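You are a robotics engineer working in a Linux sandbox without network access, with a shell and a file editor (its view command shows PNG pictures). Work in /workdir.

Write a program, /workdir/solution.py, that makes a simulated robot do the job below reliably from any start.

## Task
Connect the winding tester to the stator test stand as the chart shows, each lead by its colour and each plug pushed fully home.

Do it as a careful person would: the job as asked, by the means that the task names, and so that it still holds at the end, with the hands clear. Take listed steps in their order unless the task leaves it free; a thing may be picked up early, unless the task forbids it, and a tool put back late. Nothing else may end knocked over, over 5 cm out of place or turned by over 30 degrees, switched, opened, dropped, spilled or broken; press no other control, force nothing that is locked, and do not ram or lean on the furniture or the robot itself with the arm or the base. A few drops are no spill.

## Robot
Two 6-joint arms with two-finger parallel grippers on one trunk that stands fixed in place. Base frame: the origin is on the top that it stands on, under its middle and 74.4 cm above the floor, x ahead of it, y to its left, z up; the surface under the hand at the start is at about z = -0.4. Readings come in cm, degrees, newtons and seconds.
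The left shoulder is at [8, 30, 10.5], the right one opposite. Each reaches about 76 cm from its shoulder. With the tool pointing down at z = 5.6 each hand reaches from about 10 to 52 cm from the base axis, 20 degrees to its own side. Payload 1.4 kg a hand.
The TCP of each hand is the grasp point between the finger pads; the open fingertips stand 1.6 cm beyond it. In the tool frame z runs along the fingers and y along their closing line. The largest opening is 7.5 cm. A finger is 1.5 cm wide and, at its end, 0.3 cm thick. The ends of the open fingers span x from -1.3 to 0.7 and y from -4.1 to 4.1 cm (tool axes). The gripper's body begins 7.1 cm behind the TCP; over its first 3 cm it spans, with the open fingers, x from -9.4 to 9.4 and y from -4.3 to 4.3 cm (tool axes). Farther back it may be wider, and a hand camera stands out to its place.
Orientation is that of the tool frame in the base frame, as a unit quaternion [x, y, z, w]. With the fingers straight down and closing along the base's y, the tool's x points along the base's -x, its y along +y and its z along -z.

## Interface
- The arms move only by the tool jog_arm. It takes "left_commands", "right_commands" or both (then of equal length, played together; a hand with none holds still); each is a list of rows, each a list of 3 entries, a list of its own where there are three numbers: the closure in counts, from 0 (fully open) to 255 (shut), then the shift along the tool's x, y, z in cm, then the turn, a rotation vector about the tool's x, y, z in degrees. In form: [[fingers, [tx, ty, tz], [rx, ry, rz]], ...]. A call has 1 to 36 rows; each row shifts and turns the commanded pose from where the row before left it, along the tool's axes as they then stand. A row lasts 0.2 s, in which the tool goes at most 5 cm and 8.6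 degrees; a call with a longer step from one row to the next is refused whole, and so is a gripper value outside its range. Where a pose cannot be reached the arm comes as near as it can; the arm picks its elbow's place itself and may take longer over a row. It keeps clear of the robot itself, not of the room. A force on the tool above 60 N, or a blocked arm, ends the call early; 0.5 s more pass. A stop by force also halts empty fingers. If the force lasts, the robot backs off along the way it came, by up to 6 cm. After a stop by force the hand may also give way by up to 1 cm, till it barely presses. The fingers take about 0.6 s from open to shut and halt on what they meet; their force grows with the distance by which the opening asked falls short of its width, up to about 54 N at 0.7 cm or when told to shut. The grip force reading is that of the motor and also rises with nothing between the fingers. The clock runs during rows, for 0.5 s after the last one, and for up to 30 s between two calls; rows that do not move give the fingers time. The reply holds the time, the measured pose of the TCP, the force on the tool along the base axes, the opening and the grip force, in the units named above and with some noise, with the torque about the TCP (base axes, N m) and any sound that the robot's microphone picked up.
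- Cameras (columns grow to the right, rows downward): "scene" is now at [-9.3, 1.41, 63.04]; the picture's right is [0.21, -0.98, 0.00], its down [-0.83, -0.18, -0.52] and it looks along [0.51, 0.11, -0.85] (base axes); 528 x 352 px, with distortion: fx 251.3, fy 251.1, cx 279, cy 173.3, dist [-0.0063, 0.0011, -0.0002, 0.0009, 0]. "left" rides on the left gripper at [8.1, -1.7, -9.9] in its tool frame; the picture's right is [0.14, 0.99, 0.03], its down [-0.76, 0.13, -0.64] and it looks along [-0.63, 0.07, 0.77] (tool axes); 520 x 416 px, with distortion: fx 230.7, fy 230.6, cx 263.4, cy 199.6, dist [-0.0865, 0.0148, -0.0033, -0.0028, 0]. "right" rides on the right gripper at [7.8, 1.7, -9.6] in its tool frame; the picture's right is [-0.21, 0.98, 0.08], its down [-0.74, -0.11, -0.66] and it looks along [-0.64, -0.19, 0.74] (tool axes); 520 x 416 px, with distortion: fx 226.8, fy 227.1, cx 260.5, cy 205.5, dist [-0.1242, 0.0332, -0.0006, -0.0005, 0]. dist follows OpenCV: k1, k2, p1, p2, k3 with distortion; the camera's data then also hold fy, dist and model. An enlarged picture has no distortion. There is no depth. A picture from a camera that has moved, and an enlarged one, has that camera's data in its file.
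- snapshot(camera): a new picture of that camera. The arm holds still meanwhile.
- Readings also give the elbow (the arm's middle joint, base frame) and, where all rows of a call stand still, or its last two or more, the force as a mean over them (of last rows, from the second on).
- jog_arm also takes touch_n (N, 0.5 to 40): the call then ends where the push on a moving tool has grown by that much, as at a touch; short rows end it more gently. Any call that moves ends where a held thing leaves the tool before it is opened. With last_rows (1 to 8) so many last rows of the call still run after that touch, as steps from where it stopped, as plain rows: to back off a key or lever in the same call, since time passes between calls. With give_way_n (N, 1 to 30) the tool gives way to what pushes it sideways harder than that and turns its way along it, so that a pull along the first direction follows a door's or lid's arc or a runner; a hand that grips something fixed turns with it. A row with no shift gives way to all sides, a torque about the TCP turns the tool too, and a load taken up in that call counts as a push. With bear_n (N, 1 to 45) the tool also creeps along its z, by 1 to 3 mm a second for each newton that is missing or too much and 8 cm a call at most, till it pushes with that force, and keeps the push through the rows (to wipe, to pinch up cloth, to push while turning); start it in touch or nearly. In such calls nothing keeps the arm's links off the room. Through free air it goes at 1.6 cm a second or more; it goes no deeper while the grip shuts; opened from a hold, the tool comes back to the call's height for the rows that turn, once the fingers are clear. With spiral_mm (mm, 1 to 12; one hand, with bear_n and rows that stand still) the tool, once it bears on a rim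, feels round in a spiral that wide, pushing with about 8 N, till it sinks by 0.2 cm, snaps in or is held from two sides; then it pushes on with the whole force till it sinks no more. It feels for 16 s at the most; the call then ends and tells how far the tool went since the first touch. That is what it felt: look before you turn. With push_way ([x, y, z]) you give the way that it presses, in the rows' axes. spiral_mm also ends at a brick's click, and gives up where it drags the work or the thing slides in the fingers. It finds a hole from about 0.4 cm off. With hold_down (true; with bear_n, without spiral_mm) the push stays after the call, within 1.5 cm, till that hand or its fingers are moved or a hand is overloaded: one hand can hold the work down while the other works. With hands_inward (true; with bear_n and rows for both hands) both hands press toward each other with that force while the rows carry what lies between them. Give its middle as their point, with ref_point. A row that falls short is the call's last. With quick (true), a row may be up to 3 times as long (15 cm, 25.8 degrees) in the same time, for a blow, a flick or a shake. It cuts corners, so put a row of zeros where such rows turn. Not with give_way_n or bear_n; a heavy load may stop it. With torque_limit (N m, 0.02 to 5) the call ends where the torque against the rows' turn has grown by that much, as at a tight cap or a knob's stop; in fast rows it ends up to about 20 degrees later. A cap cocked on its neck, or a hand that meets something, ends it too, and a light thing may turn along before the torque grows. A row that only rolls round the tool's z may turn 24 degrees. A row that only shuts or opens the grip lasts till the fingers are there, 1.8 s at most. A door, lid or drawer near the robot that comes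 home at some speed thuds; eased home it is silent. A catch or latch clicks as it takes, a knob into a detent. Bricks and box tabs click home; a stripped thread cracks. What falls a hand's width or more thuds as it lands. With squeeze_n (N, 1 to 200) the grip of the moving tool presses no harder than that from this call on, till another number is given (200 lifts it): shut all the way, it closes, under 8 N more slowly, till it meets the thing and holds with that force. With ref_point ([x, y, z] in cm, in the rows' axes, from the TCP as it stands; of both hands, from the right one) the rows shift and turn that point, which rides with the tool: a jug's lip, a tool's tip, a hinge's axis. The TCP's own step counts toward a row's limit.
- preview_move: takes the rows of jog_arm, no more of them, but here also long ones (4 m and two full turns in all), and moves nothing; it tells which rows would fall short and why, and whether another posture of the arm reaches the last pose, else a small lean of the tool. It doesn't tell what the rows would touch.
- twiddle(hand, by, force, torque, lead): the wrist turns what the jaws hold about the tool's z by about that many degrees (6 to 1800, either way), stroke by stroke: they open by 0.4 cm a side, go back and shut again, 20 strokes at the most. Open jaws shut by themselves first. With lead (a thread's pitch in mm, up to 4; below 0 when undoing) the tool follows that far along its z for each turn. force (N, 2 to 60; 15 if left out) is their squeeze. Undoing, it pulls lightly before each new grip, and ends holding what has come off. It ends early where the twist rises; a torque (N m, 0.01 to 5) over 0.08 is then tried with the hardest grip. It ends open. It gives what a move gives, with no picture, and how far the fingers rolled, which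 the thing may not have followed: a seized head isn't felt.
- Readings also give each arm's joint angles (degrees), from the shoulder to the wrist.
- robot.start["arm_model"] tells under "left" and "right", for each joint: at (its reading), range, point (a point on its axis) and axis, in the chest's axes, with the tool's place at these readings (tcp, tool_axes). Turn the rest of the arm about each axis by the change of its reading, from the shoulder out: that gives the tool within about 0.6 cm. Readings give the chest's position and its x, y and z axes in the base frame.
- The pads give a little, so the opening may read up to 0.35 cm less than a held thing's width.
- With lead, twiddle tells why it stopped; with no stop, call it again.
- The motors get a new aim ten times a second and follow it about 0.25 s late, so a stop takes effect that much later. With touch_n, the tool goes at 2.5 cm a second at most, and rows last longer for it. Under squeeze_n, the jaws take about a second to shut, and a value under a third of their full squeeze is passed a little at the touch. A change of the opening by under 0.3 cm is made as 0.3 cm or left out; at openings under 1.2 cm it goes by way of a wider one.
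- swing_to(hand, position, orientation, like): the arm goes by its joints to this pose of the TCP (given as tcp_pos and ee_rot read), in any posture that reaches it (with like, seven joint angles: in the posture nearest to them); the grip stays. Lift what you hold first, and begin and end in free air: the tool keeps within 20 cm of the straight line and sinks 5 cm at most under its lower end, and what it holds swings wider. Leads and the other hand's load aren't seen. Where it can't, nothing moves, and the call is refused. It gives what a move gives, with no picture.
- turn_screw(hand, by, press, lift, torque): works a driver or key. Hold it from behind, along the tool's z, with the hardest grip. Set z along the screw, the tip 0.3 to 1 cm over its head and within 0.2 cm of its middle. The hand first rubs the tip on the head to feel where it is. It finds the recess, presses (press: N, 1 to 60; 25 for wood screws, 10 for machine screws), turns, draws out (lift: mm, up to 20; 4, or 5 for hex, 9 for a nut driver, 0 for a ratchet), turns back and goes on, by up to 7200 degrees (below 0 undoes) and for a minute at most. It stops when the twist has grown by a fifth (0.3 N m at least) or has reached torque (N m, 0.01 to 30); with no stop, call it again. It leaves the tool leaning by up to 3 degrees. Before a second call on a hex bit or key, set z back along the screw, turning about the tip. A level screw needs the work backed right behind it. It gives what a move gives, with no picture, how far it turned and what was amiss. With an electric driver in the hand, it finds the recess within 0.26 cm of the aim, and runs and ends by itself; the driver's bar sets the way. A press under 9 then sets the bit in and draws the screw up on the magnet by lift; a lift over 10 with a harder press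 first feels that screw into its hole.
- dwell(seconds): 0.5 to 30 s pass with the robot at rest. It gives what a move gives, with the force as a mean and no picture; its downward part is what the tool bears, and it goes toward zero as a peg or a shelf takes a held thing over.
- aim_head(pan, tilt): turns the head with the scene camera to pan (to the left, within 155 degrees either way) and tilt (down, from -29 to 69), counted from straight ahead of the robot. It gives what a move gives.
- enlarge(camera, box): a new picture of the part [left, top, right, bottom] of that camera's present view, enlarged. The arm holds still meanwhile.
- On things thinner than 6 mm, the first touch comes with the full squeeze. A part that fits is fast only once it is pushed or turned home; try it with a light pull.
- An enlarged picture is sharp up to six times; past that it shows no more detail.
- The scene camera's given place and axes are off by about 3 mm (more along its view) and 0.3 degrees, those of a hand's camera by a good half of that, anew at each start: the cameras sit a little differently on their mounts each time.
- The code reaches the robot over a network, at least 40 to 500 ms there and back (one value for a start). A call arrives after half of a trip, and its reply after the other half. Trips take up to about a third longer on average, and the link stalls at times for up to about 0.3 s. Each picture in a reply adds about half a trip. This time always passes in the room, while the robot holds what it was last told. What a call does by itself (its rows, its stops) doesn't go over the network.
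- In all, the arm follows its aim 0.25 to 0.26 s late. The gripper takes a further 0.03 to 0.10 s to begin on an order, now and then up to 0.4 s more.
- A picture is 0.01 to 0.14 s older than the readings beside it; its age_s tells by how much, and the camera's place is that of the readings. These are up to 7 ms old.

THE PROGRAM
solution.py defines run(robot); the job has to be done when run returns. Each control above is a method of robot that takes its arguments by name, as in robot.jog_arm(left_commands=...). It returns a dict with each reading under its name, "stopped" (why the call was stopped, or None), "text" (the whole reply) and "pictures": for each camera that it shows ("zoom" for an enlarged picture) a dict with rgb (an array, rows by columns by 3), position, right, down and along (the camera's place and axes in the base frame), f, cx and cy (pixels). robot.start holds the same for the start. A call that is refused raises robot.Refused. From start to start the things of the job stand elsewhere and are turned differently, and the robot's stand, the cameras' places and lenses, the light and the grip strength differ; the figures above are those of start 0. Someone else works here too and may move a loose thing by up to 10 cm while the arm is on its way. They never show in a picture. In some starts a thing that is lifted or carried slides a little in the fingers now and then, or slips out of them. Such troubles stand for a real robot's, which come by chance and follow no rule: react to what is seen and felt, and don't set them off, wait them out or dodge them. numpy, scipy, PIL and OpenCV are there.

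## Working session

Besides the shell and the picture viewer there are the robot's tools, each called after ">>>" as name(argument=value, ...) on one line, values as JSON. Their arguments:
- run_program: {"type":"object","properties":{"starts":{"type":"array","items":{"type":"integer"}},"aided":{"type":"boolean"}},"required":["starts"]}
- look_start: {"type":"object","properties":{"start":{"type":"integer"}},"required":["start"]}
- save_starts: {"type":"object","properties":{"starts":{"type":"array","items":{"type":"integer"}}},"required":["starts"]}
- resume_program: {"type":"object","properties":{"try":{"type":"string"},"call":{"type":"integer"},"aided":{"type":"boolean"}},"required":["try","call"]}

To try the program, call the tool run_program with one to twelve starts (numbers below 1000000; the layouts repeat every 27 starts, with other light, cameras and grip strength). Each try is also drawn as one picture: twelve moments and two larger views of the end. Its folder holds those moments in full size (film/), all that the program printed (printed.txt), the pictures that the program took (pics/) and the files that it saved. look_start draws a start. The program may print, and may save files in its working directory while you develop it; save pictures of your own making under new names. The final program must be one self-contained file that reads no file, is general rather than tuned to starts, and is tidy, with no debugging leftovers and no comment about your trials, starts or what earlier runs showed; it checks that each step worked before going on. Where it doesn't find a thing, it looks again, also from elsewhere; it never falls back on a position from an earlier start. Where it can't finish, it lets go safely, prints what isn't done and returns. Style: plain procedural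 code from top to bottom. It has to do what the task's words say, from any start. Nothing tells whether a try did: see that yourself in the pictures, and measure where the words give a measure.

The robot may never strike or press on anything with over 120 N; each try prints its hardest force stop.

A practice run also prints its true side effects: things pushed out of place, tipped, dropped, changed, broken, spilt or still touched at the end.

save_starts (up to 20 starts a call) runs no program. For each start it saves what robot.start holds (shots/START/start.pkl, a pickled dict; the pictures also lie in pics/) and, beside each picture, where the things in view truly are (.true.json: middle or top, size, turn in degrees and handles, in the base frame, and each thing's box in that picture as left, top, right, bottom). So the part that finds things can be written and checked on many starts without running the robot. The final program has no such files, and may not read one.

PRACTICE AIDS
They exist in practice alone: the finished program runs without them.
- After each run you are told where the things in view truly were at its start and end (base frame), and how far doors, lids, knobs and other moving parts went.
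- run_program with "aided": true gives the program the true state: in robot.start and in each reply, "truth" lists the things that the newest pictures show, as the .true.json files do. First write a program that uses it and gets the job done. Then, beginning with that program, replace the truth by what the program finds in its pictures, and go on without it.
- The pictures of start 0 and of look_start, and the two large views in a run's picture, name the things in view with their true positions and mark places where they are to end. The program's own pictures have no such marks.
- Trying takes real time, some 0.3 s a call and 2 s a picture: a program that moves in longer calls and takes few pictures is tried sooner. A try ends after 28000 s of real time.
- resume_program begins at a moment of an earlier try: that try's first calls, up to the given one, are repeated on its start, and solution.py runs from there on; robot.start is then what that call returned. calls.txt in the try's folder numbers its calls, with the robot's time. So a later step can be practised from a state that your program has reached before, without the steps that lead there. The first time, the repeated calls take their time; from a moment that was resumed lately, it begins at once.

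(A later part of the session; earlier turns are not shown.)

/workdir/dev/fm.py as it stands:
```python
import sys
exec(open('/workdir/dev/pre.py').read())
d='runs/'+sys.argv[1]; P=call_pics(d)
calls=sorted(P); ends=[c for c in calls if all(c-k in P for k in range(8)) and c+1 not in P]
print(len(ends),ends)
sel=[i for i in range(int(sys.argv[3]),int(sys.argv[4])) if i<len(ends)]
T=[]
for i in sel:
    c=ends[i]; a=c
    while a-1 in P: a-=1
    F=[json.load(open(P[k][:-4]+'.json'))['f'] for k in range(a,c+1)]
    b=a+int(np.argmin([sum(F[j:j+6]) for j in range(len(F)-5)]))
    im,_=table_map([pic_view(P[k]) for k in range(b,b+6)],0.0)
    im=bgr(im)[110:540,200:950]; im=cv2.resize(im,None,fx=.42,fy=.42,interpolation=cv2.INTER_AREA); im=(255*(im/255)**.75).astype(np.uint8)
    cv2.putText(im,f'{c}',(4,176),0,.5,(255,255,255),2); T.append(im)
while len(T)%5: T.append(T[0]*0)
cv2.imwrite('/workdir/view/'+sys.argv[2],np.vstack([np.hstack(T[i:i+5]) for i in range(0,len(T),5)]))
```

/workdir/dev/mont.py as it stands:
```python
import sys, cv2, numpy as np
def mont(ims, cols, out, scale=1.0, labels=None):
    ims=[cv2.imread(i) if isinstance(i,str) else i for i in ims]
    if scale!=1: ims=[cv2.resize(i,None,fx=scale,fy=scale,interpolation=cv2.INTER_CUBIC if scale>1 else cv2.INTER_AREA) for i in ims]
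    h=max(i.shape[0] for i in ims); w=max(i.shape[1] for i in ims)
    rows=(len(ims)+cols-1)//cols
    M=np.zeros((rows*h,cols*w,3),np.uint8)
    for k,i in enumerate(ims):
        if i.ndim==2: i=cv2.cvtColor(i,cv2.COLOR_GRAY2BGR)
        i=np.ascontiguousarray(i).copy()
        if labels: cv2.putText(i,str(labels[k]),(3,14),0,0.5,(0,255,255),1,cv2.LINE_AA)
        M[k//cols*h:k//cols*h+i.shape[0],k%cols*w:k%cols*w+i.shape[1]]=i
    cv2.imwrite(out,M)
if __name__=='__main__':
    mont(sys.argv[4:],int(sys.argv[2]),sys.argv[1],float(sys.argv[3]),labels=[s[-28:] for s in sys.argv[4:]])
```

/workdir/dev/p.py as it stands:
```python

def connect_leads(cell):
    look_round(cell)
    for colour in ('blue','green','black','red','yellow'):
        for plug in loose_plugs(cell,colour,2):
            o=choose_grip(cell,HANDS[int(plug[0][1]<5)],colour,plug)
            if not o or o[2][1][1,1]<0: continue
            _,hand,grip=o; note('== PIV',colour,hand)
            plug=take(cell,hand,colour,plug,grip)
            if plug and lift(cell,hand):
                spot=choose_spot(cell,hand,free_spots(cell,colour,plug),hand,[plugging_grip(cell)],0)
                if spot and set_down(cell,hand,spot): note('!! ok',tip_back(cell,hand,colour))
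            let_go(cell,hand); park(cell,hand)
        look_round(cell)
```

```bash
cd /workdir; python3 dev/fm.py 053_start114 m3.png 0 40; python3 dev/fm.py 053_start118 m4.png 0 45; cat parts/50_looking.py | sed -n 60,168p; cat parts/80_freeing.py
```

```text
49 [16, 62, 121, 227, 262, 286, 330, 373, 391, 518, 588, 606, 669, 737, 779, 821, 864, 887, 930, 969, 1039, 1103, 1142, 1217, 1277, 1343, 1359, 1431, 1516, 1589, 1633, 1647, 1661, 1675, 1695, 1712, 1751, 1773, 1814, 1826, 1840, 1854, 1872, 1894, 1907, 1921, 1934, 1954, 1978]
40 [16, 62, 142, 178, 242, 304, 344, 405, 468, 482, 538, 601, 689, 730, 763, 794, 825, 863, 923, 983, 1035, 1064, 1104, 1158, 1228, 1272, 1317, 1358, 1381, 1458, 1509, 1534, 1581, 1612, 1632, 1674, 1715, 1756, 1796, 1826]
        if camera:
            sockets = socket_places(device)
            seen = project({**view, "pose": camera}, sockets)

            def misfit(spot):
                return (project(view, place(panel_pose(cell, *spot, device["scale"]), sockets)) - seen).ravel()

            spot = least_squares(misfit, [*guess[0][:2], heading(guess[1][:, 0])]).x
            note("follow", device["kind"], shift, spot, STAT)  #DBG
            device["pose"] = panel_pose(cell, *spot, device["scale"])
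            return {**view, "pose": chain(invert(device["pose"]), view["pose"])}
    note("follow FAILED", device["kind"])  #DBG
    return None


def behind_something(cell, point):
    """Whether the head camera sees a device or the robot on its way to this point."""
    eye = cell["lenses"]["scene"]["pose"][0]
    return room_at(cell, point + np.outer(np.linspace(0, 0.25, 30), eye - point)).min() < -0.2


def map_leads(cell):
    """Maps where each colour shows on the bench, up to a lead's length to either side of the devices."""
    image, seen = table_map(scan_bench(cell), lying_height(cell))
    middle = np.mean([device["pose"][0] for device in cell["devices"].values()], axis=0)
    seen &= np.abs(map_points(0) - middle)[..., 1] < CABLE_LENGTH
    bench, smooth = np.median(image[seen], axis=0) + 1, blur(image, 1.0)
    balanced = smooth * (bench.mean() / bench) ** 0.8
    cell["maps"] = {colour: np.maximum(likeness(smooth, colour), likeness(balanced, colour)) * seen
                    for colour in COLOURS}
    keep_map(image)  #DBG


def lead_patches(cell, colour):
    """Where a lead shows on the map. Small dark patches, and those that hug another lead, are shadows."""
    if colour != "black":
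        return cell["maps"][colour] > 0.5
    beside = ndimage.binary_dilation(np.any([lead_patches(cell, name) for name in TINTS], axis=0), iterations=2)
    dark = cell["maps"]["black"] * ~beside
    patches, _ = ndimage.label(ndimage.binary_opening(dark > 0.5, np.ones((2, 2))))
    return (patches > 0) & (np.bincount(patches.ravel(), (dark > 0.8).ravel())[patches] > 1.5 * MAP_RES ** 2)


def room_on_bench(cell, colour):
    """A map of how far it is to the nearest lead of another colour."""
    own = ndimage.binary_dilation(lead_patches(cell, colour), iterations=2)
    others = np.any([lead_patches(cell, name) for name in COLOURS if name != colour], axis=0)
    return distance_to(others & ~own)


def likely_plugs(cell, colour):
    return [(score, pose) for score, pose in plug_candidates(cell["maps"][colour], lying_height(cell))
            if not behind_something(cell, pose[0])]


def loose_plugs(cell, colour, count, least=1.3):
    """Poses of up to count plugs of a colour that lie on the bench and show with more than the least merit."""
    found = []
    for score, guess in likely_plugs(cell, colour)[:6]:
        if sum(merit > 1.7 for merit, _ in found) == count:
            break
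        view = close_up(cell, "scene", guess[0], 20)
        pose, quality = fit_plug(cell, view, colour, guess, [0.5, 0.5, 0.02, 3, 3, 10], 0.6)
        note("candidate", colour, pose[0], heading(pose[1][:, 0]), score, quality)  #DBG
        found.append((score + quality, level(pose)))
    return [pose for merit, pose in sorted(found, key=lambda each: -each[0])[:count] if merit > least]


def seek_plugs(cell, colour, count):
    """Like loose_plugs, but turns the head and looks again till a plug shows."""
    plugs = loose_plugs(cell, colour, count)
    if plugs:
        return plugs
    for pose in HEAD_POSES[::-1]:
        note("!! seek", colour)  #DBG
        turn_head(cell, *pose)
        map_leads(cell)
        plugs = loose_plugs(cell, colour, count)
        if plugs:
            turn_head(cell, *HEAD_POSES[0])
            break
    return plugs


def sight_panel(cell, hand, device):
    """The panel's pose as this hand's camera sees it, or None."""
    view = snapshot(cell, hand)
    camera = locate_camera(device, view, 1.0)
    if not camera: note("NO PANEL", STAT)  #DBG
    return camera and chain(view["pose"], invert(camera))


def calibrate(cell, hand):
    """Shows the panels to the hand's camera from several sides, to learn where the hand truly is."""
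    arm = cell[hand]
    arm["opening"] = FULL_OPENING
    far, near = sorted(cell["devices"].values(), key=lambda device: SIDE[hand] * device["pose"][0][1])
    stations = ((near, 11, 0, 9, 0, 20), (near, 10, 6, 5, -25, 25), (near, 7, 0, 4, 0, 38),
                (near, 10, -6, 5, 25, 25), (far, 9, 5, 6, -25, 38))
    for device, back, aside, up, yaw, tilt in stations:
        pose = np.array([-back, SIDE[hand] * aside, up]), hand_axes(SIDE[hand] * yaw, tilt)
        if travel(cell, hand, chain(device["pose"], pose)):
            camera = locate_camera(device, snapshot(cell, hand), 1.5 if arm["sightings"] else 5.0)
            note("sighting", hand, camera is not None, STAT)  #DBG
            if camera:
                add_sighting(cell, hand, chain(device["pose"], camera))
    return len(arm["sightings"]) > 1


# ---------------------------------------------------------------- leads that are caught

def silhouette(cell, device):
    """The part of the map that a device covers, as the head camera sees it."""
    eye = cell["lenses"]["scene"]["pose"][0]
    covered = np.zeros(cell["maps"]["black"].shape, np.uint8)
    for pose, low, high in device_boxes(device):
        rays = place(pose, list(itertools.product(*zip(low, high)))) - eye
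        corners = map_pixels(eye + rays * (lying_height(cell) - eye[2]) / rays[:, 2:])
        cv2.fillConvexPoly(covered, cv2.convexHull(corners.round().astype(np.int32)), 1)
    return covered > 0


def pinned_lead(cell):
    """The colour of a lead that runs in under a device and comes out elsewhere, and that device; or None."""
    devices = list(cell["devices"].values())
    distances = [distance_to(silhouette(cell, device)) for device in devices]
    for colour, (device, away) in itertools.product(sorted(COLOURS, key="black".__eq__), zip(devices, distances)):
        depth = place(invert(device["pose"]), map_points(0))[..., 0]
        on_bench = (np.min(distances, axis=0) > 0.3) | (depth < 0.2)
        shown = lead_patches(cell, colour) & (depth < 0.9 * DEVICE_DEPTH) & on_bench
        pieces, _ = ndimage.label(ndimage.binary_dilation(shown, iterations=6))
        holding = {pieces[tuple(map_pixels(pose[0])[::-1].astype(int))]: score
                   for score, pose in likely_plugs(cell, colour)[:2]}
        ends = [piece for piece in np.unique(pieces[shown & (away < 2.0)])
                if away[pieces == piece].max() > 3.5 or holding.get(piece, 0) > 1.0]
        if len(ends) > 1 and len(holding) > 1:
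            return colour, device
    return None


def brace(cell, hand, device):
    """Leans shut fingers lightly on the top of a device's panel. False if the hand doesn't get there."""
    arm, ahead = cell[hand], device["pose"][1][:, 0]
    nose = FINGER_CORNER - [FINGER_SLOPE[1][0], 0, 0]
    spots = [(0, SIDE[hand] * aside, PANEL_HEIGHT[device["kind"]] - 1.3) for aside in (0, 2.2, 6.6)]
    tools = [(point - axes @ nose, axes) for point in on_device(device, spots)
             for axes in (hand_axes(heading(ahead) - SIDE[hand] * 20, tilt) for tilt in (52, 64))]
    joints, room = solve(arm["fitted"], tools)
    tool, joints = tools[np.argmax(room > 6)], joints[np.argmax(room > 6)]
    aim = strained(arm, joints, nose, BRACING * ahead, np.sign(inward_rates(arm, joints, device["pose"])))
    arm["opening"] = 0.0
    note("brace", room)  #DBG
    return (room.max() > 6 and travel(cell, hand, shifted(tool, 1.5 * UP - 3 * ahead))
            and glide(cell, hand, shifted(tool, -ahead), 1.0, within=0.15) and drive(cell, hand, [aim], 0.4))


def lifting_hold(cell, hand):
    """A hold on the top of the stator that is clear of the other arm as it now stands, or None."""
    stand = cell["devices"]["stand"]
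    return best_hold(cell, hand, stand, list(pinches(hand, stand, (-10, 0, 10))), [present_cloud(cell, OTHER[hand])])[1]


def heave(cell, hand):
    """Pulls up on the gripped stator till the stand rises a little, or as hard as the hand may."""
    arm, tool = cell[hand], tool_pose(cell, hand)
    joints = solve(arm["fitted"], [shifted(tool, 0.8 * UP)])[0][0]
    for force in np.arange(4, HEAVING + 1):
        lifting = drive(cell, hand, [strained(arm, joints, PAD, force * UP)], 0.6, rest=2)
        note("heave", force, gap(tool, tool_pose(cell, hand)))  #DBG
        if not lifting or tool_pose(cell, hand)[0][2] > tool[0][2] + 0.9:
            break


def draw_out(cell, hand, device, spot):
    """Pulls the gripped plug away from the device and lays it on the spot."""
    tool = tool_pose(cell, hand)
    ahead, aside, _ = place(invert(device["pose"]), tool[0])
    cell[hand]["most_lag"] = PULLING_LAG
    set_fingers(cell, hand, 0.0)
    if glide(cell, hand, shifted(tool, device["pose"][1] @ [min(-5 - ahead, 0), np.sign(aside), 1.5])):
        set_down(cell, hand, spot)
    cell[hand]["most_lag"] = SNAG_LAG
    relax(cell, hand)
    snapshot(cell, "scene")  #DBG


def pull_free(cell, colour, device):
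    """Draws a lead out from under the front of a device. False if the hand gets no grip on it.

    The other hand lifts the device or holds it back."""
    plugs = sorted(loose_plugs(cell, colour, 2), key=lambda plug: -place(invert(device["pose"]), plug[0])[0])
    for plug, far_plug in zip(plugs, plugs[::-1]):
        hand = HANDS[int(place(invert(device["pose"]), plug[0])[1] < 0)]
        option = choose_grip(cell, [hand], colour, plug)
        if option:
            break
    else:
        return False
    grip, other, spot = option[2], OTHER[hand], None
    note("== FREE", colour, hand)  #DBG
    if take(cell, hand, colour, plug, grip):
        positions, axes, cost = free_spots(cell, colour, plug)
        short = np.linalg.norm(plug[0] - far_plug[0]) + 3 - np.linalg.norm(positions - far_plug[0], axis=1)
        behind = place(invert(device["pose"]), positions)[:, 0] + 13
        spots = positions, axes, cost + 0.5 * np.maximum(short, 0) + np.maximum(behind, 0)
        spot = choose_spot(cell, hand, spots, hand, [grip], 0)
    if not spot:
        mind_empty_grip(cell, hand)
        let_go(cell, hand)
        return False
    hold = device["kind"] == "stand" and lifting_hold(cell, other)
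    if hold:
        if take_hold(cell, other, hold):
            resting = read_joints(cell, other)
            heave(cell, other)
            draw_out(cell, hand, device, spot)
            drive(cell, other, [resting], 0.3, rest=2)
        let_go(cell, hand)
        leave_hold(cell, other, hold)
    else:
        braced = brace(cell, other, device)
        note("!! braced", braced)  #DBG
        draw_out(cell, hand, device, spot)
        let_go(cell, hand)
        if braced:
            relax(cell, other, pace=0.4)
            glide(cell, other, shifted(tool_pose(cell, other), -5 * device["pose"][1][:, 0]))
    return True


def along_cable(points, start):
    """How far each point of a cable is from a start, going by the cable rather than across its bends."""
    steps = cdist(*2 * [np.r_[[start], points]])
    return shortest_path(np.maximum(steps, 2 * steps - 2.5) + 1e-3, indices=0)[1:]


def cable_grips(cell, colour, anchor):
    """A lead's loose end, poses of the tool round its bare cable, and how far along the cable each is from that end.

    If no plug shows, the end is what lies farthest from the anchor."""
    shown = lead_patches(cell, colour)
    hidden = np.any([silhouette(cell, device) for device in cell["devices"].values()], axis=0)
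    thick = distance_to(hidden | ndimage.binary_opening(shown, np.ones((9, 9))))
    points, bare = (values[shown & (thick > 0)][::8] for values in (map_points(lying_height(cell)), thick > 3.0))
    if not bare.any():
        return None, [], []
    plugs = loose_plugs(cell, colour, 1)
    end = plugs[0][0] if plugs else points[bare][cdist(points[bare], [anchor]).argmax()]
    grip = shifted(grip_pose(cell, hand_axes(0, 0)), -0.9 * UP)
    tools = [chain((point, turn([0, 0, heading(np.linalg.svd(points[apart < 1.5] - point)[2][0]) + flip])), grip)
             for point, apart in zip(points[bare][::3], cdist(points[bare][::3], points)) for flip in (0, 180)]
    return end, tools, along_cable(points, end)[bare][::3].repeat(2)


def take_cable(cell, hand, tool):
    """Shuts the fingers gently round a cable, lower down if they miss it. False if they don't have it."""
    cell[hand]["tried"].append(tool)
    opening = cell[hand]["opening"] = PICK_OPENING + 0.6
    for lower in (0.0, 0.5, 1.0) if travel(cell, hand, raised(tool, HOVER)) else ():
        if not glide(cell, hand, shifted(tool, -lower * UP), 0.7, within=0.2):
            break
        width = set_fingers(cell, hand, 0.0, GENTLE_SQUEEZE)
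        note("!! tugged", width)  #DBG
        if width > 0.1:
            return width < 0.7
        set_fingers(cell, hand, opening)
    return False


def tug_lead(cell, colour):
    """Takes a lead by its cable, near a loose end, and draws that end toward the middle of the bench.

    If the other end is plugged in, the hand goes no farther from its socket than the cable allows."""
    middle = np.array([*BENCH_MIDDLE, lying_height(cell)])
    sockets = [socket_pose(device, colour, device["pose"])[0]
               for device in cell["devices"].values() if colour in device["plugged"]]
    end, tools, along = cable_grips(cell, colour, [*sockets, middle][0])
    if not tools:
        return
    room = sample(room_on_bench(cell, colour), map_pixels([place(tool, PAD) for tool in tools]))
    merits = [2 * np.minimum(room, 1.5) - 0.3 * along - 3 * times_tried(cell, hand, tools)
              + 20 * (ease(cell, hand, tools) > 0.4) for hand in HANDS]
    side, best = np.unravel_index(np.argmax(merits), np.shape(merits))
    hand, tool = HANDS[side], tools[best]
    goals = [shifted(tool, 3 * UP + step * unit(middle - end)) for step in (0, 3, 6, 9)]
    for socket in sockets:
        reach = max(0.85 * CABLE_LENGTH - along[best], np.linalg.norm(tool[0] - socket))
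        goals = [goal for goal in goals if np.linalg.norm(goal[0] - socket) < reach + 1]
    note("== TUG", colour, hand, tool[0].round(), round(along[best]), len(goals))  #DBG
    if take_cable(cell, hand, tool) and glide(cell, hand, raised(tool, 3.0)):
        path, room = solve(cell[hand]["fitted"], goals)
        carry(cell, hand, path[room > 0], 1.5)
        glide(cell, hand, shifted(tool_pose(cell, hand), -2 * UP))
    let_go(cell, hand)
```

View /workdir/view/m3.png

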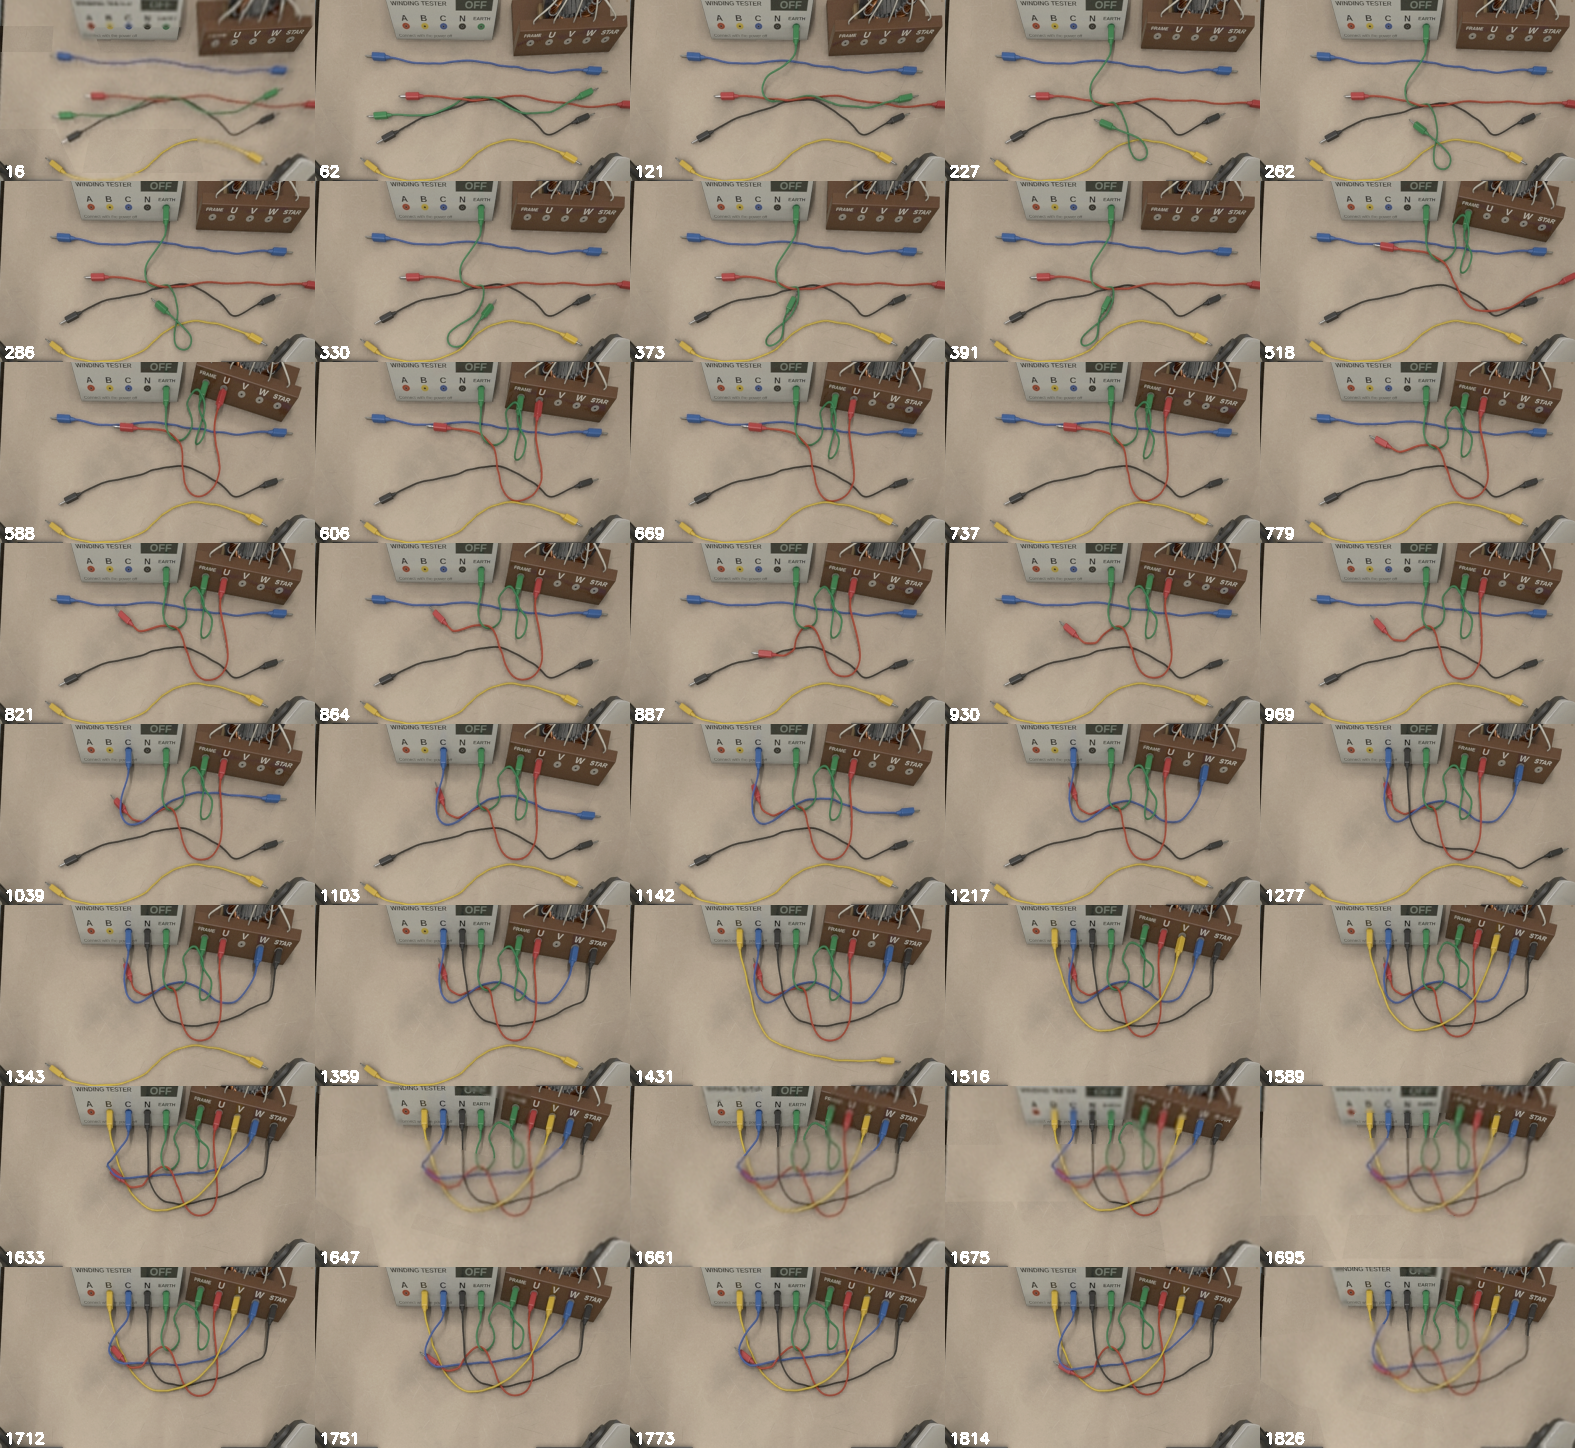

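View /workdir/view/m4.png

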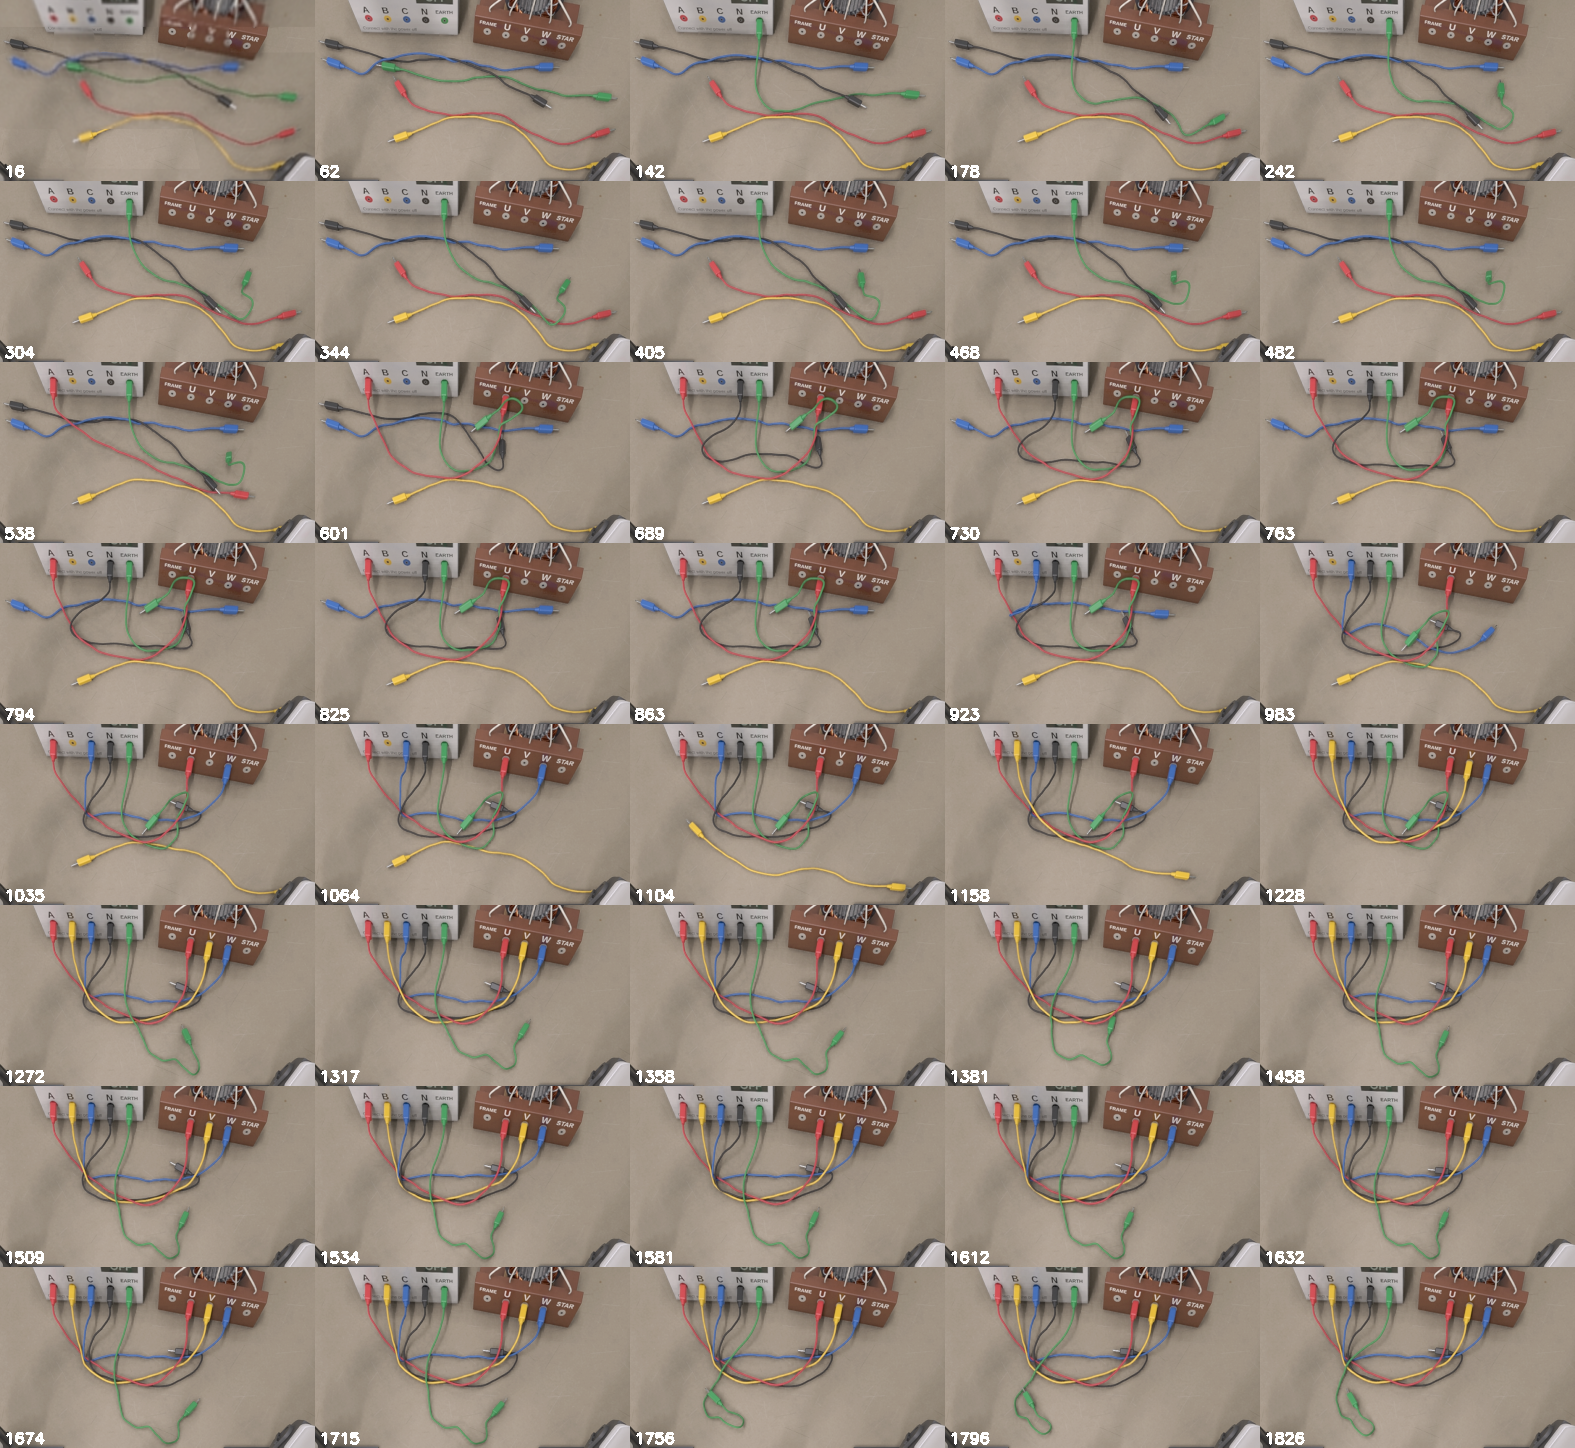

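```bash
cd /workdir; sed -n 738,780p runs/053_start114/calls.txt | cut -c1-260; cat parts/40_arms.py | sed -n 150,382p
```

```text
738 1137.9 s preview_move
739 1141.9 s jog_arm
740 1142.1 s enlarge
741 1143.8 s jog_arm
742 1145.4 s jog_arm
743 1147.0 s jog_arm
744 1147.1 s enlarge
745 1149.5 s jog_arm
746 1151.0 s jog_arm
747 1152.7 s jog_arm
748 1152.8 s enlarge
749 1155.2 s jog_arm
750 1156.6 s jog_arm
751 1157.9 s jog_arm
752 1158.9 s jog_arm
753 1160.3 s jog_arm
754 1161.6 s jog_arm
755 1162.6 s jog_arm
756 1163.6 s jog_arm
757 1164.6 s jog_arm
758 1165.6 s jog_arm
759 1166.4 s jog_arm
760 1167.8 s jog_arm
761 1169.0 s jog_arm
762 1170.3 s jog_arm
763 1174.6 s jog_arm
764 1175.6 s jog_arm
765 1177.0 s jog_arm
766 1178.6 s jog_arm
767 1178.7 s enlarge
768 1180.4 s jog_arm
769 1182.4 s jog_arm
770 1185.8 s jog_arm
771 1185.9 s enlarge
772 1186.8 s enlarge
773 1187.5 s enlarge
774 1187.6 s enlarge
775 1187.7 s enlarge
776 1187.9 s enlarge
777 1188.0 s enlarge
778 1188.2 s enlarge
779 1191.2 s enlarge
780 1196.7 s preview_move
    return aims


def drive(cell, hand, path, pace=3.0, rest=0):
    """Leads the arm's aim through these joint angles and rests some rows. False if the robot stopped it."""
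    aims = [cell[hand]["aim"], *paced(cell[hand], path, pace)]
    return jog(cell, hand, aims[1:] + aims[-1:] * rest)


def held_back(cell, hand):
    """Whether a joint trails its aim by much more than its friction."""
    return np.abs(cell[hand]["aim"] - read_joints(cell, hand)).max() > cell[hand]["most_lag"]


def carry(cell, hand, path, pace):
    """Like drive, in short stages. Where the lead holds the hand back, the hand gives way and stops."""
    arm = cell[hand]
    aims = [arm["aim"], *paced(arm, path, pace)]
    stage = max(round(4.5 / pace), 2)
    for first in range(1, len(aims), stage):
        if not jog(cell, hand, aims[first:first + stage]):
            return False
        if held_back(cell, hand):
            note("!! SNAG", (arm["aim"] - read_joints(cell, hand)).round())  #DBG
            jog(cell, hand, aims[max(first - stage - 1, 0):first + stage][::-1])
            return False
    return True


def set_fingers(cell, hand, opening, squeeze=FULL_SQUEEZE):
    """Opens or shuts the fingers and tells the width that they come to."""
    cell[hand]["opening"] = opening
    jog(cell, hand, 4 * [cell[hand]["aim"]], squeeze_n=squeeze)
    return cell["reply"][f"{hand}_width"]


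def leads(arm, ways):
    """How far the aim has to run ahead of each joint that is to turn this way (-1, 0 or 1)."""
    return arm["lead"].mean(0) + ways * (arm["lead"][1] - arm["lead"][0]) / 2


def strained(arm, joints, point, force, ways=0):
    """The aim beyond these joint angles that makes a point of the tool bear on something with this force."""
    _, axes, rates = forward(arm["fitted"], joints)
    beyond = rates[0].T @ np.r_[np.degrees(force), np.cross(axes[0] @ point, force)] / 100 / STIFFNESS
    beyond /= max(np.abs(beyond).max() / MOST_STRAIN, np.linalg.norm(rates[0, :3] @ beyond) / MOST_GIVE, 1)
    return np.clip(joints + beyond + leads(arm, ways), *(arm["model"]["range"] + [1, -1]).T)


def relax(cell, hand, share=1.0, pace=2.0):
    """Brings the arm's aim back to where the arm is, or by a share of the way there."""
    arm = cell[hand]
    at_ease = read_joints(cell, hand) + leads(arm, 0)
    return drive(cell, hand, [arm["aim"] + share * (at_ease - arm["aim"])], pace, rest=1)


def move(cell, hand, path, pace=3.0):
    """Like drive, but makes up for the joints' friction."""
    corners = np.array([read_joints(cell, hand), *path])
    ways = np.clip(np.diff(corners, axis=0) / 0.3, -1, 1)
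    aims = corners + leads(cell[hand], 0.85 * np.r_[ways[:1], ways])
    return carry(cell, hand, aims, pace) if cell[hand]["held"] else drive(cell, hand, aims, pace, rest=2)


def settle(cell, hand, goal, within, free):
    """Creeps up on these joint angles till no joint leaves the tool off by more than within cm.

    What is left over in free air tells the joints' friction in this posture."""
    arm = cell[hand]
    levers = np.maximum(np.linalg.norm(forward(arm["model"], goal)[2][0, :3], axis=0), 0.1)
    for _ in range(2):
        before = read_joints(cell, hand)
        ways = np.sign(goal - before) * (np.abs(goal - before) * levers > within)
        if not ways.any():
            break
        aim = np.where(ways, goal, before) + leads(arm, ways)
        if not drive(cell, hand, [before + leads(arm, 0), aim], rest=3):
            break
        ahead = aim - read_joints(cell, hand)
        note("  settle", hand, goal - before, "->", goal - read_joints(cell, hand), "lead", ahead)  #DBG
        for row, way in enumerate((-1, 1)):
            learnt = np.clip(ahead, way * FRICTION - 1.0, way * FRICTION + 1.0)
            arm["lead"][row] += np.where(free & (ways == way), 0.8 * (learnt - arm["lead"][row]), 0)


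def gauge(cell, hand):
    """Rocks all joints in free air to learn their friction and where the robot's aim lies."""
    arm = cell[hand]
    middle, rock = arm["aim"], 4.0 * np.array([1, 1, -1, 1, 1, 1])
    behind = []
    for way in (1, -1):
        if not drive(cell, hand, [middle - way * rock / 2, middle + way * rock], pace=1.0, rest=3):
            return
        behind.append(arm["aim"] - read_joints(cell, hand))
    arm.update(aim=arm["aim"] - np.mean(behind, axis=0), gauged=True,
               lead=np.outer([-1, 1], np.abs(behind[0] - behind[1]) / 2))
    note("gauge", hand, np.mean(behind, axis=0), arm["lead"][1])  #DBG


# ---------------------------------------------------------------- keeping clear

def hand_cloud(arm, opening):
    """Points on the fingers, the gripper's body, its motor and its camera, in the tool's frame."""
    points = []
    for up in np.arange(0, 6.7, 1.1):
        ahead = np.interp(up, *FINGER_SLOPE)
        points += [(FINGER_CORNER[0] - along, side * (opening / 2 + 0.3 + 0.33 * up), FINGER_CORNER[2] - up)
                   for along in (0, ahead / 2, ahead) for side in (-1, 1)]
    points += itertools.product((-9.4, -6, -3, 0), (-4.6, 0, 4.6), (-5.5, -9.5))
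    points += [(3.3 * x - 4.4, 3.3 * y, z) for x, y in circle(6) for z in (-14, -20)]
    points += list(place(arm["mount"], list(itertools.product((-1.6, 1.6), (-1.6, 1.6), (0, -2.6)))))
    return np.array(points, float)


def on_device(device, points):
    """Where points lie that are given in nominal sizes, from the middle of the panel's lower edge."""
    return place(device["pose"], (np.asarray(points) - SOCKET_HEIGHT * UP) * device["scale"])


def device_boxes(device):
    """Boxes (pose, low corner, high corner) that hold a device and the plugs in it."""
    boxes = [([front, -width / 2, 0], [rear, width / 2, top]) for front, rear, width, top in BLOCKS[device["kind"]]]
    for colour in device["plugged"]:
        socket = np.array([0, (2 - device["sockets"][colour]) * SOCKET_PITCH, SOCKET_HEIGHT])
        boxes.append((socket - PLUG_HALF * [2, 1, 1], socket + PLUG_HALF * [0, 1, 1]))
    return [(device["pose"], *((np.array(box) - SOCKET_HEIGHT * UP) * device["scale"])) for box in boxes]


def box_distance(box, points):
    local = place(invert(box[0]), points)
    beyond = np.maximum(box[1] - local, local - box[2])
    return np.linalg.norm(np.maximum(beyond, 0), axis=-1) + np.minimum(beyond.max(-1), 0)


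def room_at(cell, points):
    """How far points are from the devices, the trunk and the arms' feet."""
    distances = [box_distance(box, points) for device in cell["devices"].values() for box in device_boxes(device)]
    distances.append(np.linalg.norm(points[..., :2], axis=-1) - 7.0)
    for hand in HANDS:
        foot = cell[hand]["model"]["points"][0]
        distances.append(np.maximum(np.linalg.norm((points - foot)[..., :2], axis=-1) - 6.5, points[..., 2] - 16))
    return np.min(distances, axis=0)


def arm_cloud(arm, joints, opening):
    """For rows of joint angles, balls (centres and radii) that stand for the links, the hand and its plug."""
    (position, axes), anchors, hinges = link_frames(arm["fitted"], joints)
    cloud = hand_cloud(arm, opening)
    if arm["held"]:
        cloud = np.r_[cloud, place(arm["held"], [[PLUG_HALF[0] + PIN_LENGTH, 0, 0]])]
    wrist_motor = anchors[4] + 2.8 * hinges[4] * np.sign((anchors[4] - anchors[5])[0] @ hinges[4, 0])
    links = np.concatenate([np.linspace(anchors[2], anchors[3], 8), anchors[4:], [wrist_motor]]).transpose(1, 0, 2)
    return (np.concatenate([position[:, None] + cloud @ axes.transpose(0, 2, 1), links], axis=1),
            np.r_[np.zeros(len(cloud)), np.linspace(6.5, 4.0, 8), 4.0, 4.0, 4.4])


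def present_cloud(cell, hand):
    return arm_cloud(cell[hand], read_joints(cell, hand), cell[hand]["opening"])


def clearance(cell, hand, joints, opening):
    """For rows of joint angles, how near the arm and its plug come to anything but the bench."""
    centres, radii = arm_cloud(cell[hand], joints, opening)
    beside = present_cloud(cell, OTHER[hand])
    return np.minimum((room_at(cell, centres) - radii).min(1), cloud_gap((centres, radii), beside))


def cloud_gap(moving, standing):
    """For each posture of one arm, how near it comes to any of the other's, allowing for the gaps between balls."""
    others, radii = standing[0].reshape(-1, 3), np.tile(standing[1], len(standing[0]))
    return np.array([(cdist(centres, others) - moving[1][:, None] - radii).min() - 2.0 for centres in moving[0]])


def shifted(pose, shift):
    return pose[0] + shift, pose[1]


def routes(arm, now, goal):
    """Ways, each through a few joint angles, to a pose of the tool: over rising heights, then with the shoulder raised.

    A held plug goes over the cables, so that its pin doesn't scoop one up."""
    here = pose_at(arm["fitted"], now)
    for rise, back in ((4 if arm["held"] else 0, 0), (3, 0), (2, 4), (7, 0), (6, 7), (12, 0), (12, 7), (18, 0)):
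        top = min(here[0][2], goal[0][2]) + rise
        vias = [shifted(pose, [-back, 0, max(top - pose[0][2], 0)]) for pose in (here, goal)] if rise else []
        path, room = solve(arm["fitted"], vias + [goal])
        if room.min() >= 0:
            yield path
    for first, last in itertools.product((6, 13, 0, 20), repeat=2) if room[-1] >= 0 else ():
        yield np.array([now, path[-1], path[-1]]) - np.outer([first, last, 0], np.eye(6)[1])


def travel(cell, hand, goal, pace=3.5):
    """Takes the tool to a pose, on the first way that is tight only near its ends. False if it didn't get there."""
    arm, now = cell[hand], read_joints(cell, hand)
    best = -np.inf, None
    for path in routes(arm, now, goal):
        fine = np.concatenate([np.linspace(first, last, 60) for first, last in zip([now, *path], path)])
        clear, points = clearance(cell, hand, fine, arm["opening"]), forward(arm["fitted"], fine)[0]
        needed = (clear[[0, -1]] + 0.3 * np.maximum(cdist(points, points[[0, -1]]) - 6, 0)).min(1)
        spare = min((clear - np.minimum(needed, 2.5)).min(),
                    points[:, 2].min() - min(cell["table"] + 6, *points[[0, -1], 2]))
        if spare > best[0]:
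            best = spare, path
        if spare > -0.3:
            break
    note("  travel", hand, best[0], best[1] is not None and (best[1][0] - now).round(), goal[0])  #DBG
    return best[0] > -2.5 and move(cell, hand, best[1], pace)


def glide(cell, hand, goal, pace=1.5, within=None):
    """Takes the tool to a pose in a straight line. False if it didn't get there."""
    here = tool_pose(cell, hand)
    change = gap(here, goal)
    count = int(max(np.linalg.norm(change[:3]) / 5, np.linalg.norm(change[3:]) / 10)) + 1
    path, room = solve(cell[hand]["fitted"], [(here[0] + share * change[:3], turn(share * change[3:]) @ here[1])
                                              for share in np.arange(1, count + 1) / count])
    if room.min() < 0 or not move(cell, hand, path, pace):
        return False
    if within:
        settle(cell, hand, path[-1], within, goal[0][2] > cell["table"] + 3)
    return True


def park(cell, hand):
    """Takes a hand up and out of the head camera's view of the work."""
    goal = np.array(PARKED) * [1, SIDE[hand], 1], hand_axes(30 * SIDE[hand], 35)
    if np.linalg.norm(tool_pose(cell, hand)[0] - goal[0]) > 5:
        travel(cell, hand, goal, 4.5)
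    if not cell[hand]["gauged"]:
        gauge(cell, hand)
```

```bash
cd /workdir; cat /tmp/p.py; cat dev/pre.py; python3 /tmp/p.py runs/053_start118 143-470
```

```text
import sys
exec(open('/workdir/dev/pre.py').read())
P=call_pics(sys.argv[1]); T=[]
for a in sys.argv[2:]:
    lo,hi=map(int,a.split('-'))
    for c in range(lo,hi+1):
        if c in P:
            v=pic_view(P[c])
            if v['pose'][0][2]<45:
                im=cv2.resize(bgr(255*(v['image']/255)**.7),(300,240)); cv2.putText(im,str(c),(4,20),0,.6,(255,255,255),2); T.append(im)
while len(T)%5: T.append(T[0]*0)
cv2.imwrite('/workdir/view/m2.png',np.vstack([np.hstack(T[i:i+5]) for i in range(0,len(T),5)]))
import pickle,sys,json,os,glob,time
sys.path.insert(0,'/workdir/dev')
import numpy as np, cv2
from mont import mont
np.set_printoptions(precision=2,suppress=True,linewidth=200)
STAT={}; VERB=[True]; KEPT=[]
def note(*a):
    if VERB[0]: print(*a)
def keep(kind,**k): KEPT.append(dict(k,kind=kind))
for f in sorted(glob.glob('/workdir/parts/*.py')): exec(compile(open(f).read(),f,'exec'))
def bgr(im): return np.ascontiguousarray(np.clip(im,0,255).astype(np.uint8)[...,::-1])
def draw_fit(k,size=240,span=3.2,gain=1.0):
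    v=k['view']; c=project(v,k['pose'][0]); per=v['f'][0]/((k['pose'][0]-v['pose'][0])@v['pose'][1][:,2]); z=size/(2*span*per)
    M=np.array([[z,0,size/2-z*c[0]],[0,z,size/2-z*c[1]]])
    im=bgr(255*(np.clip(cv2.warpAffine(v['image'],M,(size,size),flags=cv2.INTER_CUBIC),0,255)/255)**gain); T=lambda p:tuple(((np.asarray(p)*z+M[:,2])*16).round().astype(int).tolist())
    pts,_=outline(v,k['pose'],plug_cloud(k['scale']))
    for p in project(v,place(k['pose'],pts)): cv2.circle(im,T(p),8,(255,255,255),-1,cv2.LINE_AA,4)
    for p,w in zip(k['edges'],k['weight']):
        if w>.3: cv2.circle(im,T(p),8,(255,0,255),-1,cv2.LINE_AA,4)
    cv2.circle(im,T(project(v,place(k['pose'],[(PLUG_HALF[0]+PIN_LENGTH)*k['scale'],0,0]))),32,(255,255,0),1,cv2.LINE_AA,4)
    return im
def load_run(d):
    K=pickle.load(open(d+'/kept.pkl','rb'))
    return K
def pic_file(d,i):
    return sorted([f for f in glob.glob(d+'/pics/*.png') if not os.path.basename(f).startswith('000_')],key=lambda f:int(os.path.basename(f).split('_')[0]))[i-1+int(os.environ.get('OFF',0))]
def with_image(d,v):
    if 'image' not in v: v['image']=cv2.imread(pic_file(d,v['id']))[...,::-1].astype(np.float32)
    return v
def keep_map(image): pass
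def checkpoint(cell): pass
def amend(**k): KEPT[-1].update(k)

def pic_view(f):
    j=json.load(open(f[:-4]+'.json')); j['rgb']=cv2.imread(f)[...,::-1]; return as_view(j)
def call_pics(d):
    calls=[int(l.split()[0]) for l in open(d+'/calls.txt') if 'snap' in l or 'enl' in l]
    F=sorted([f for f in glob.glob(d+'/pics/*.png') if not os.path.basename(f).startswith('000_')],key=lambda f:int(os.path.basename(f).split('_')[0]))
    return dict(zip(calls,F[int(os.environ.get('OFF',0)):]))
def cell_at(d,call):
    C=sorted(glob.glob(d+'/cell_*.pkl'),key=lambda f:int(f.split('_')[-1][:-4]))
    return pickle.load(open(([f for f in C if int(f.split('_')[-1][:-4])>=call] or C[-1:])[0],'rb'))
def remap(d,call):
    global scan_bench,keep_map
    call=min((int(f[-8:-4]) for f in glob.glob(d+'/map_*.jpg')),key=lambda c:abs(c-call))
    P=call_pics(d); cell=cell_at(d,call); got=[]
    scan_bench=lambda cell:[pic_view(P[c]) for c in range(call-5,call+1)]; keep_map=got.append
    map_leads(cell); return cell,got[0]
```

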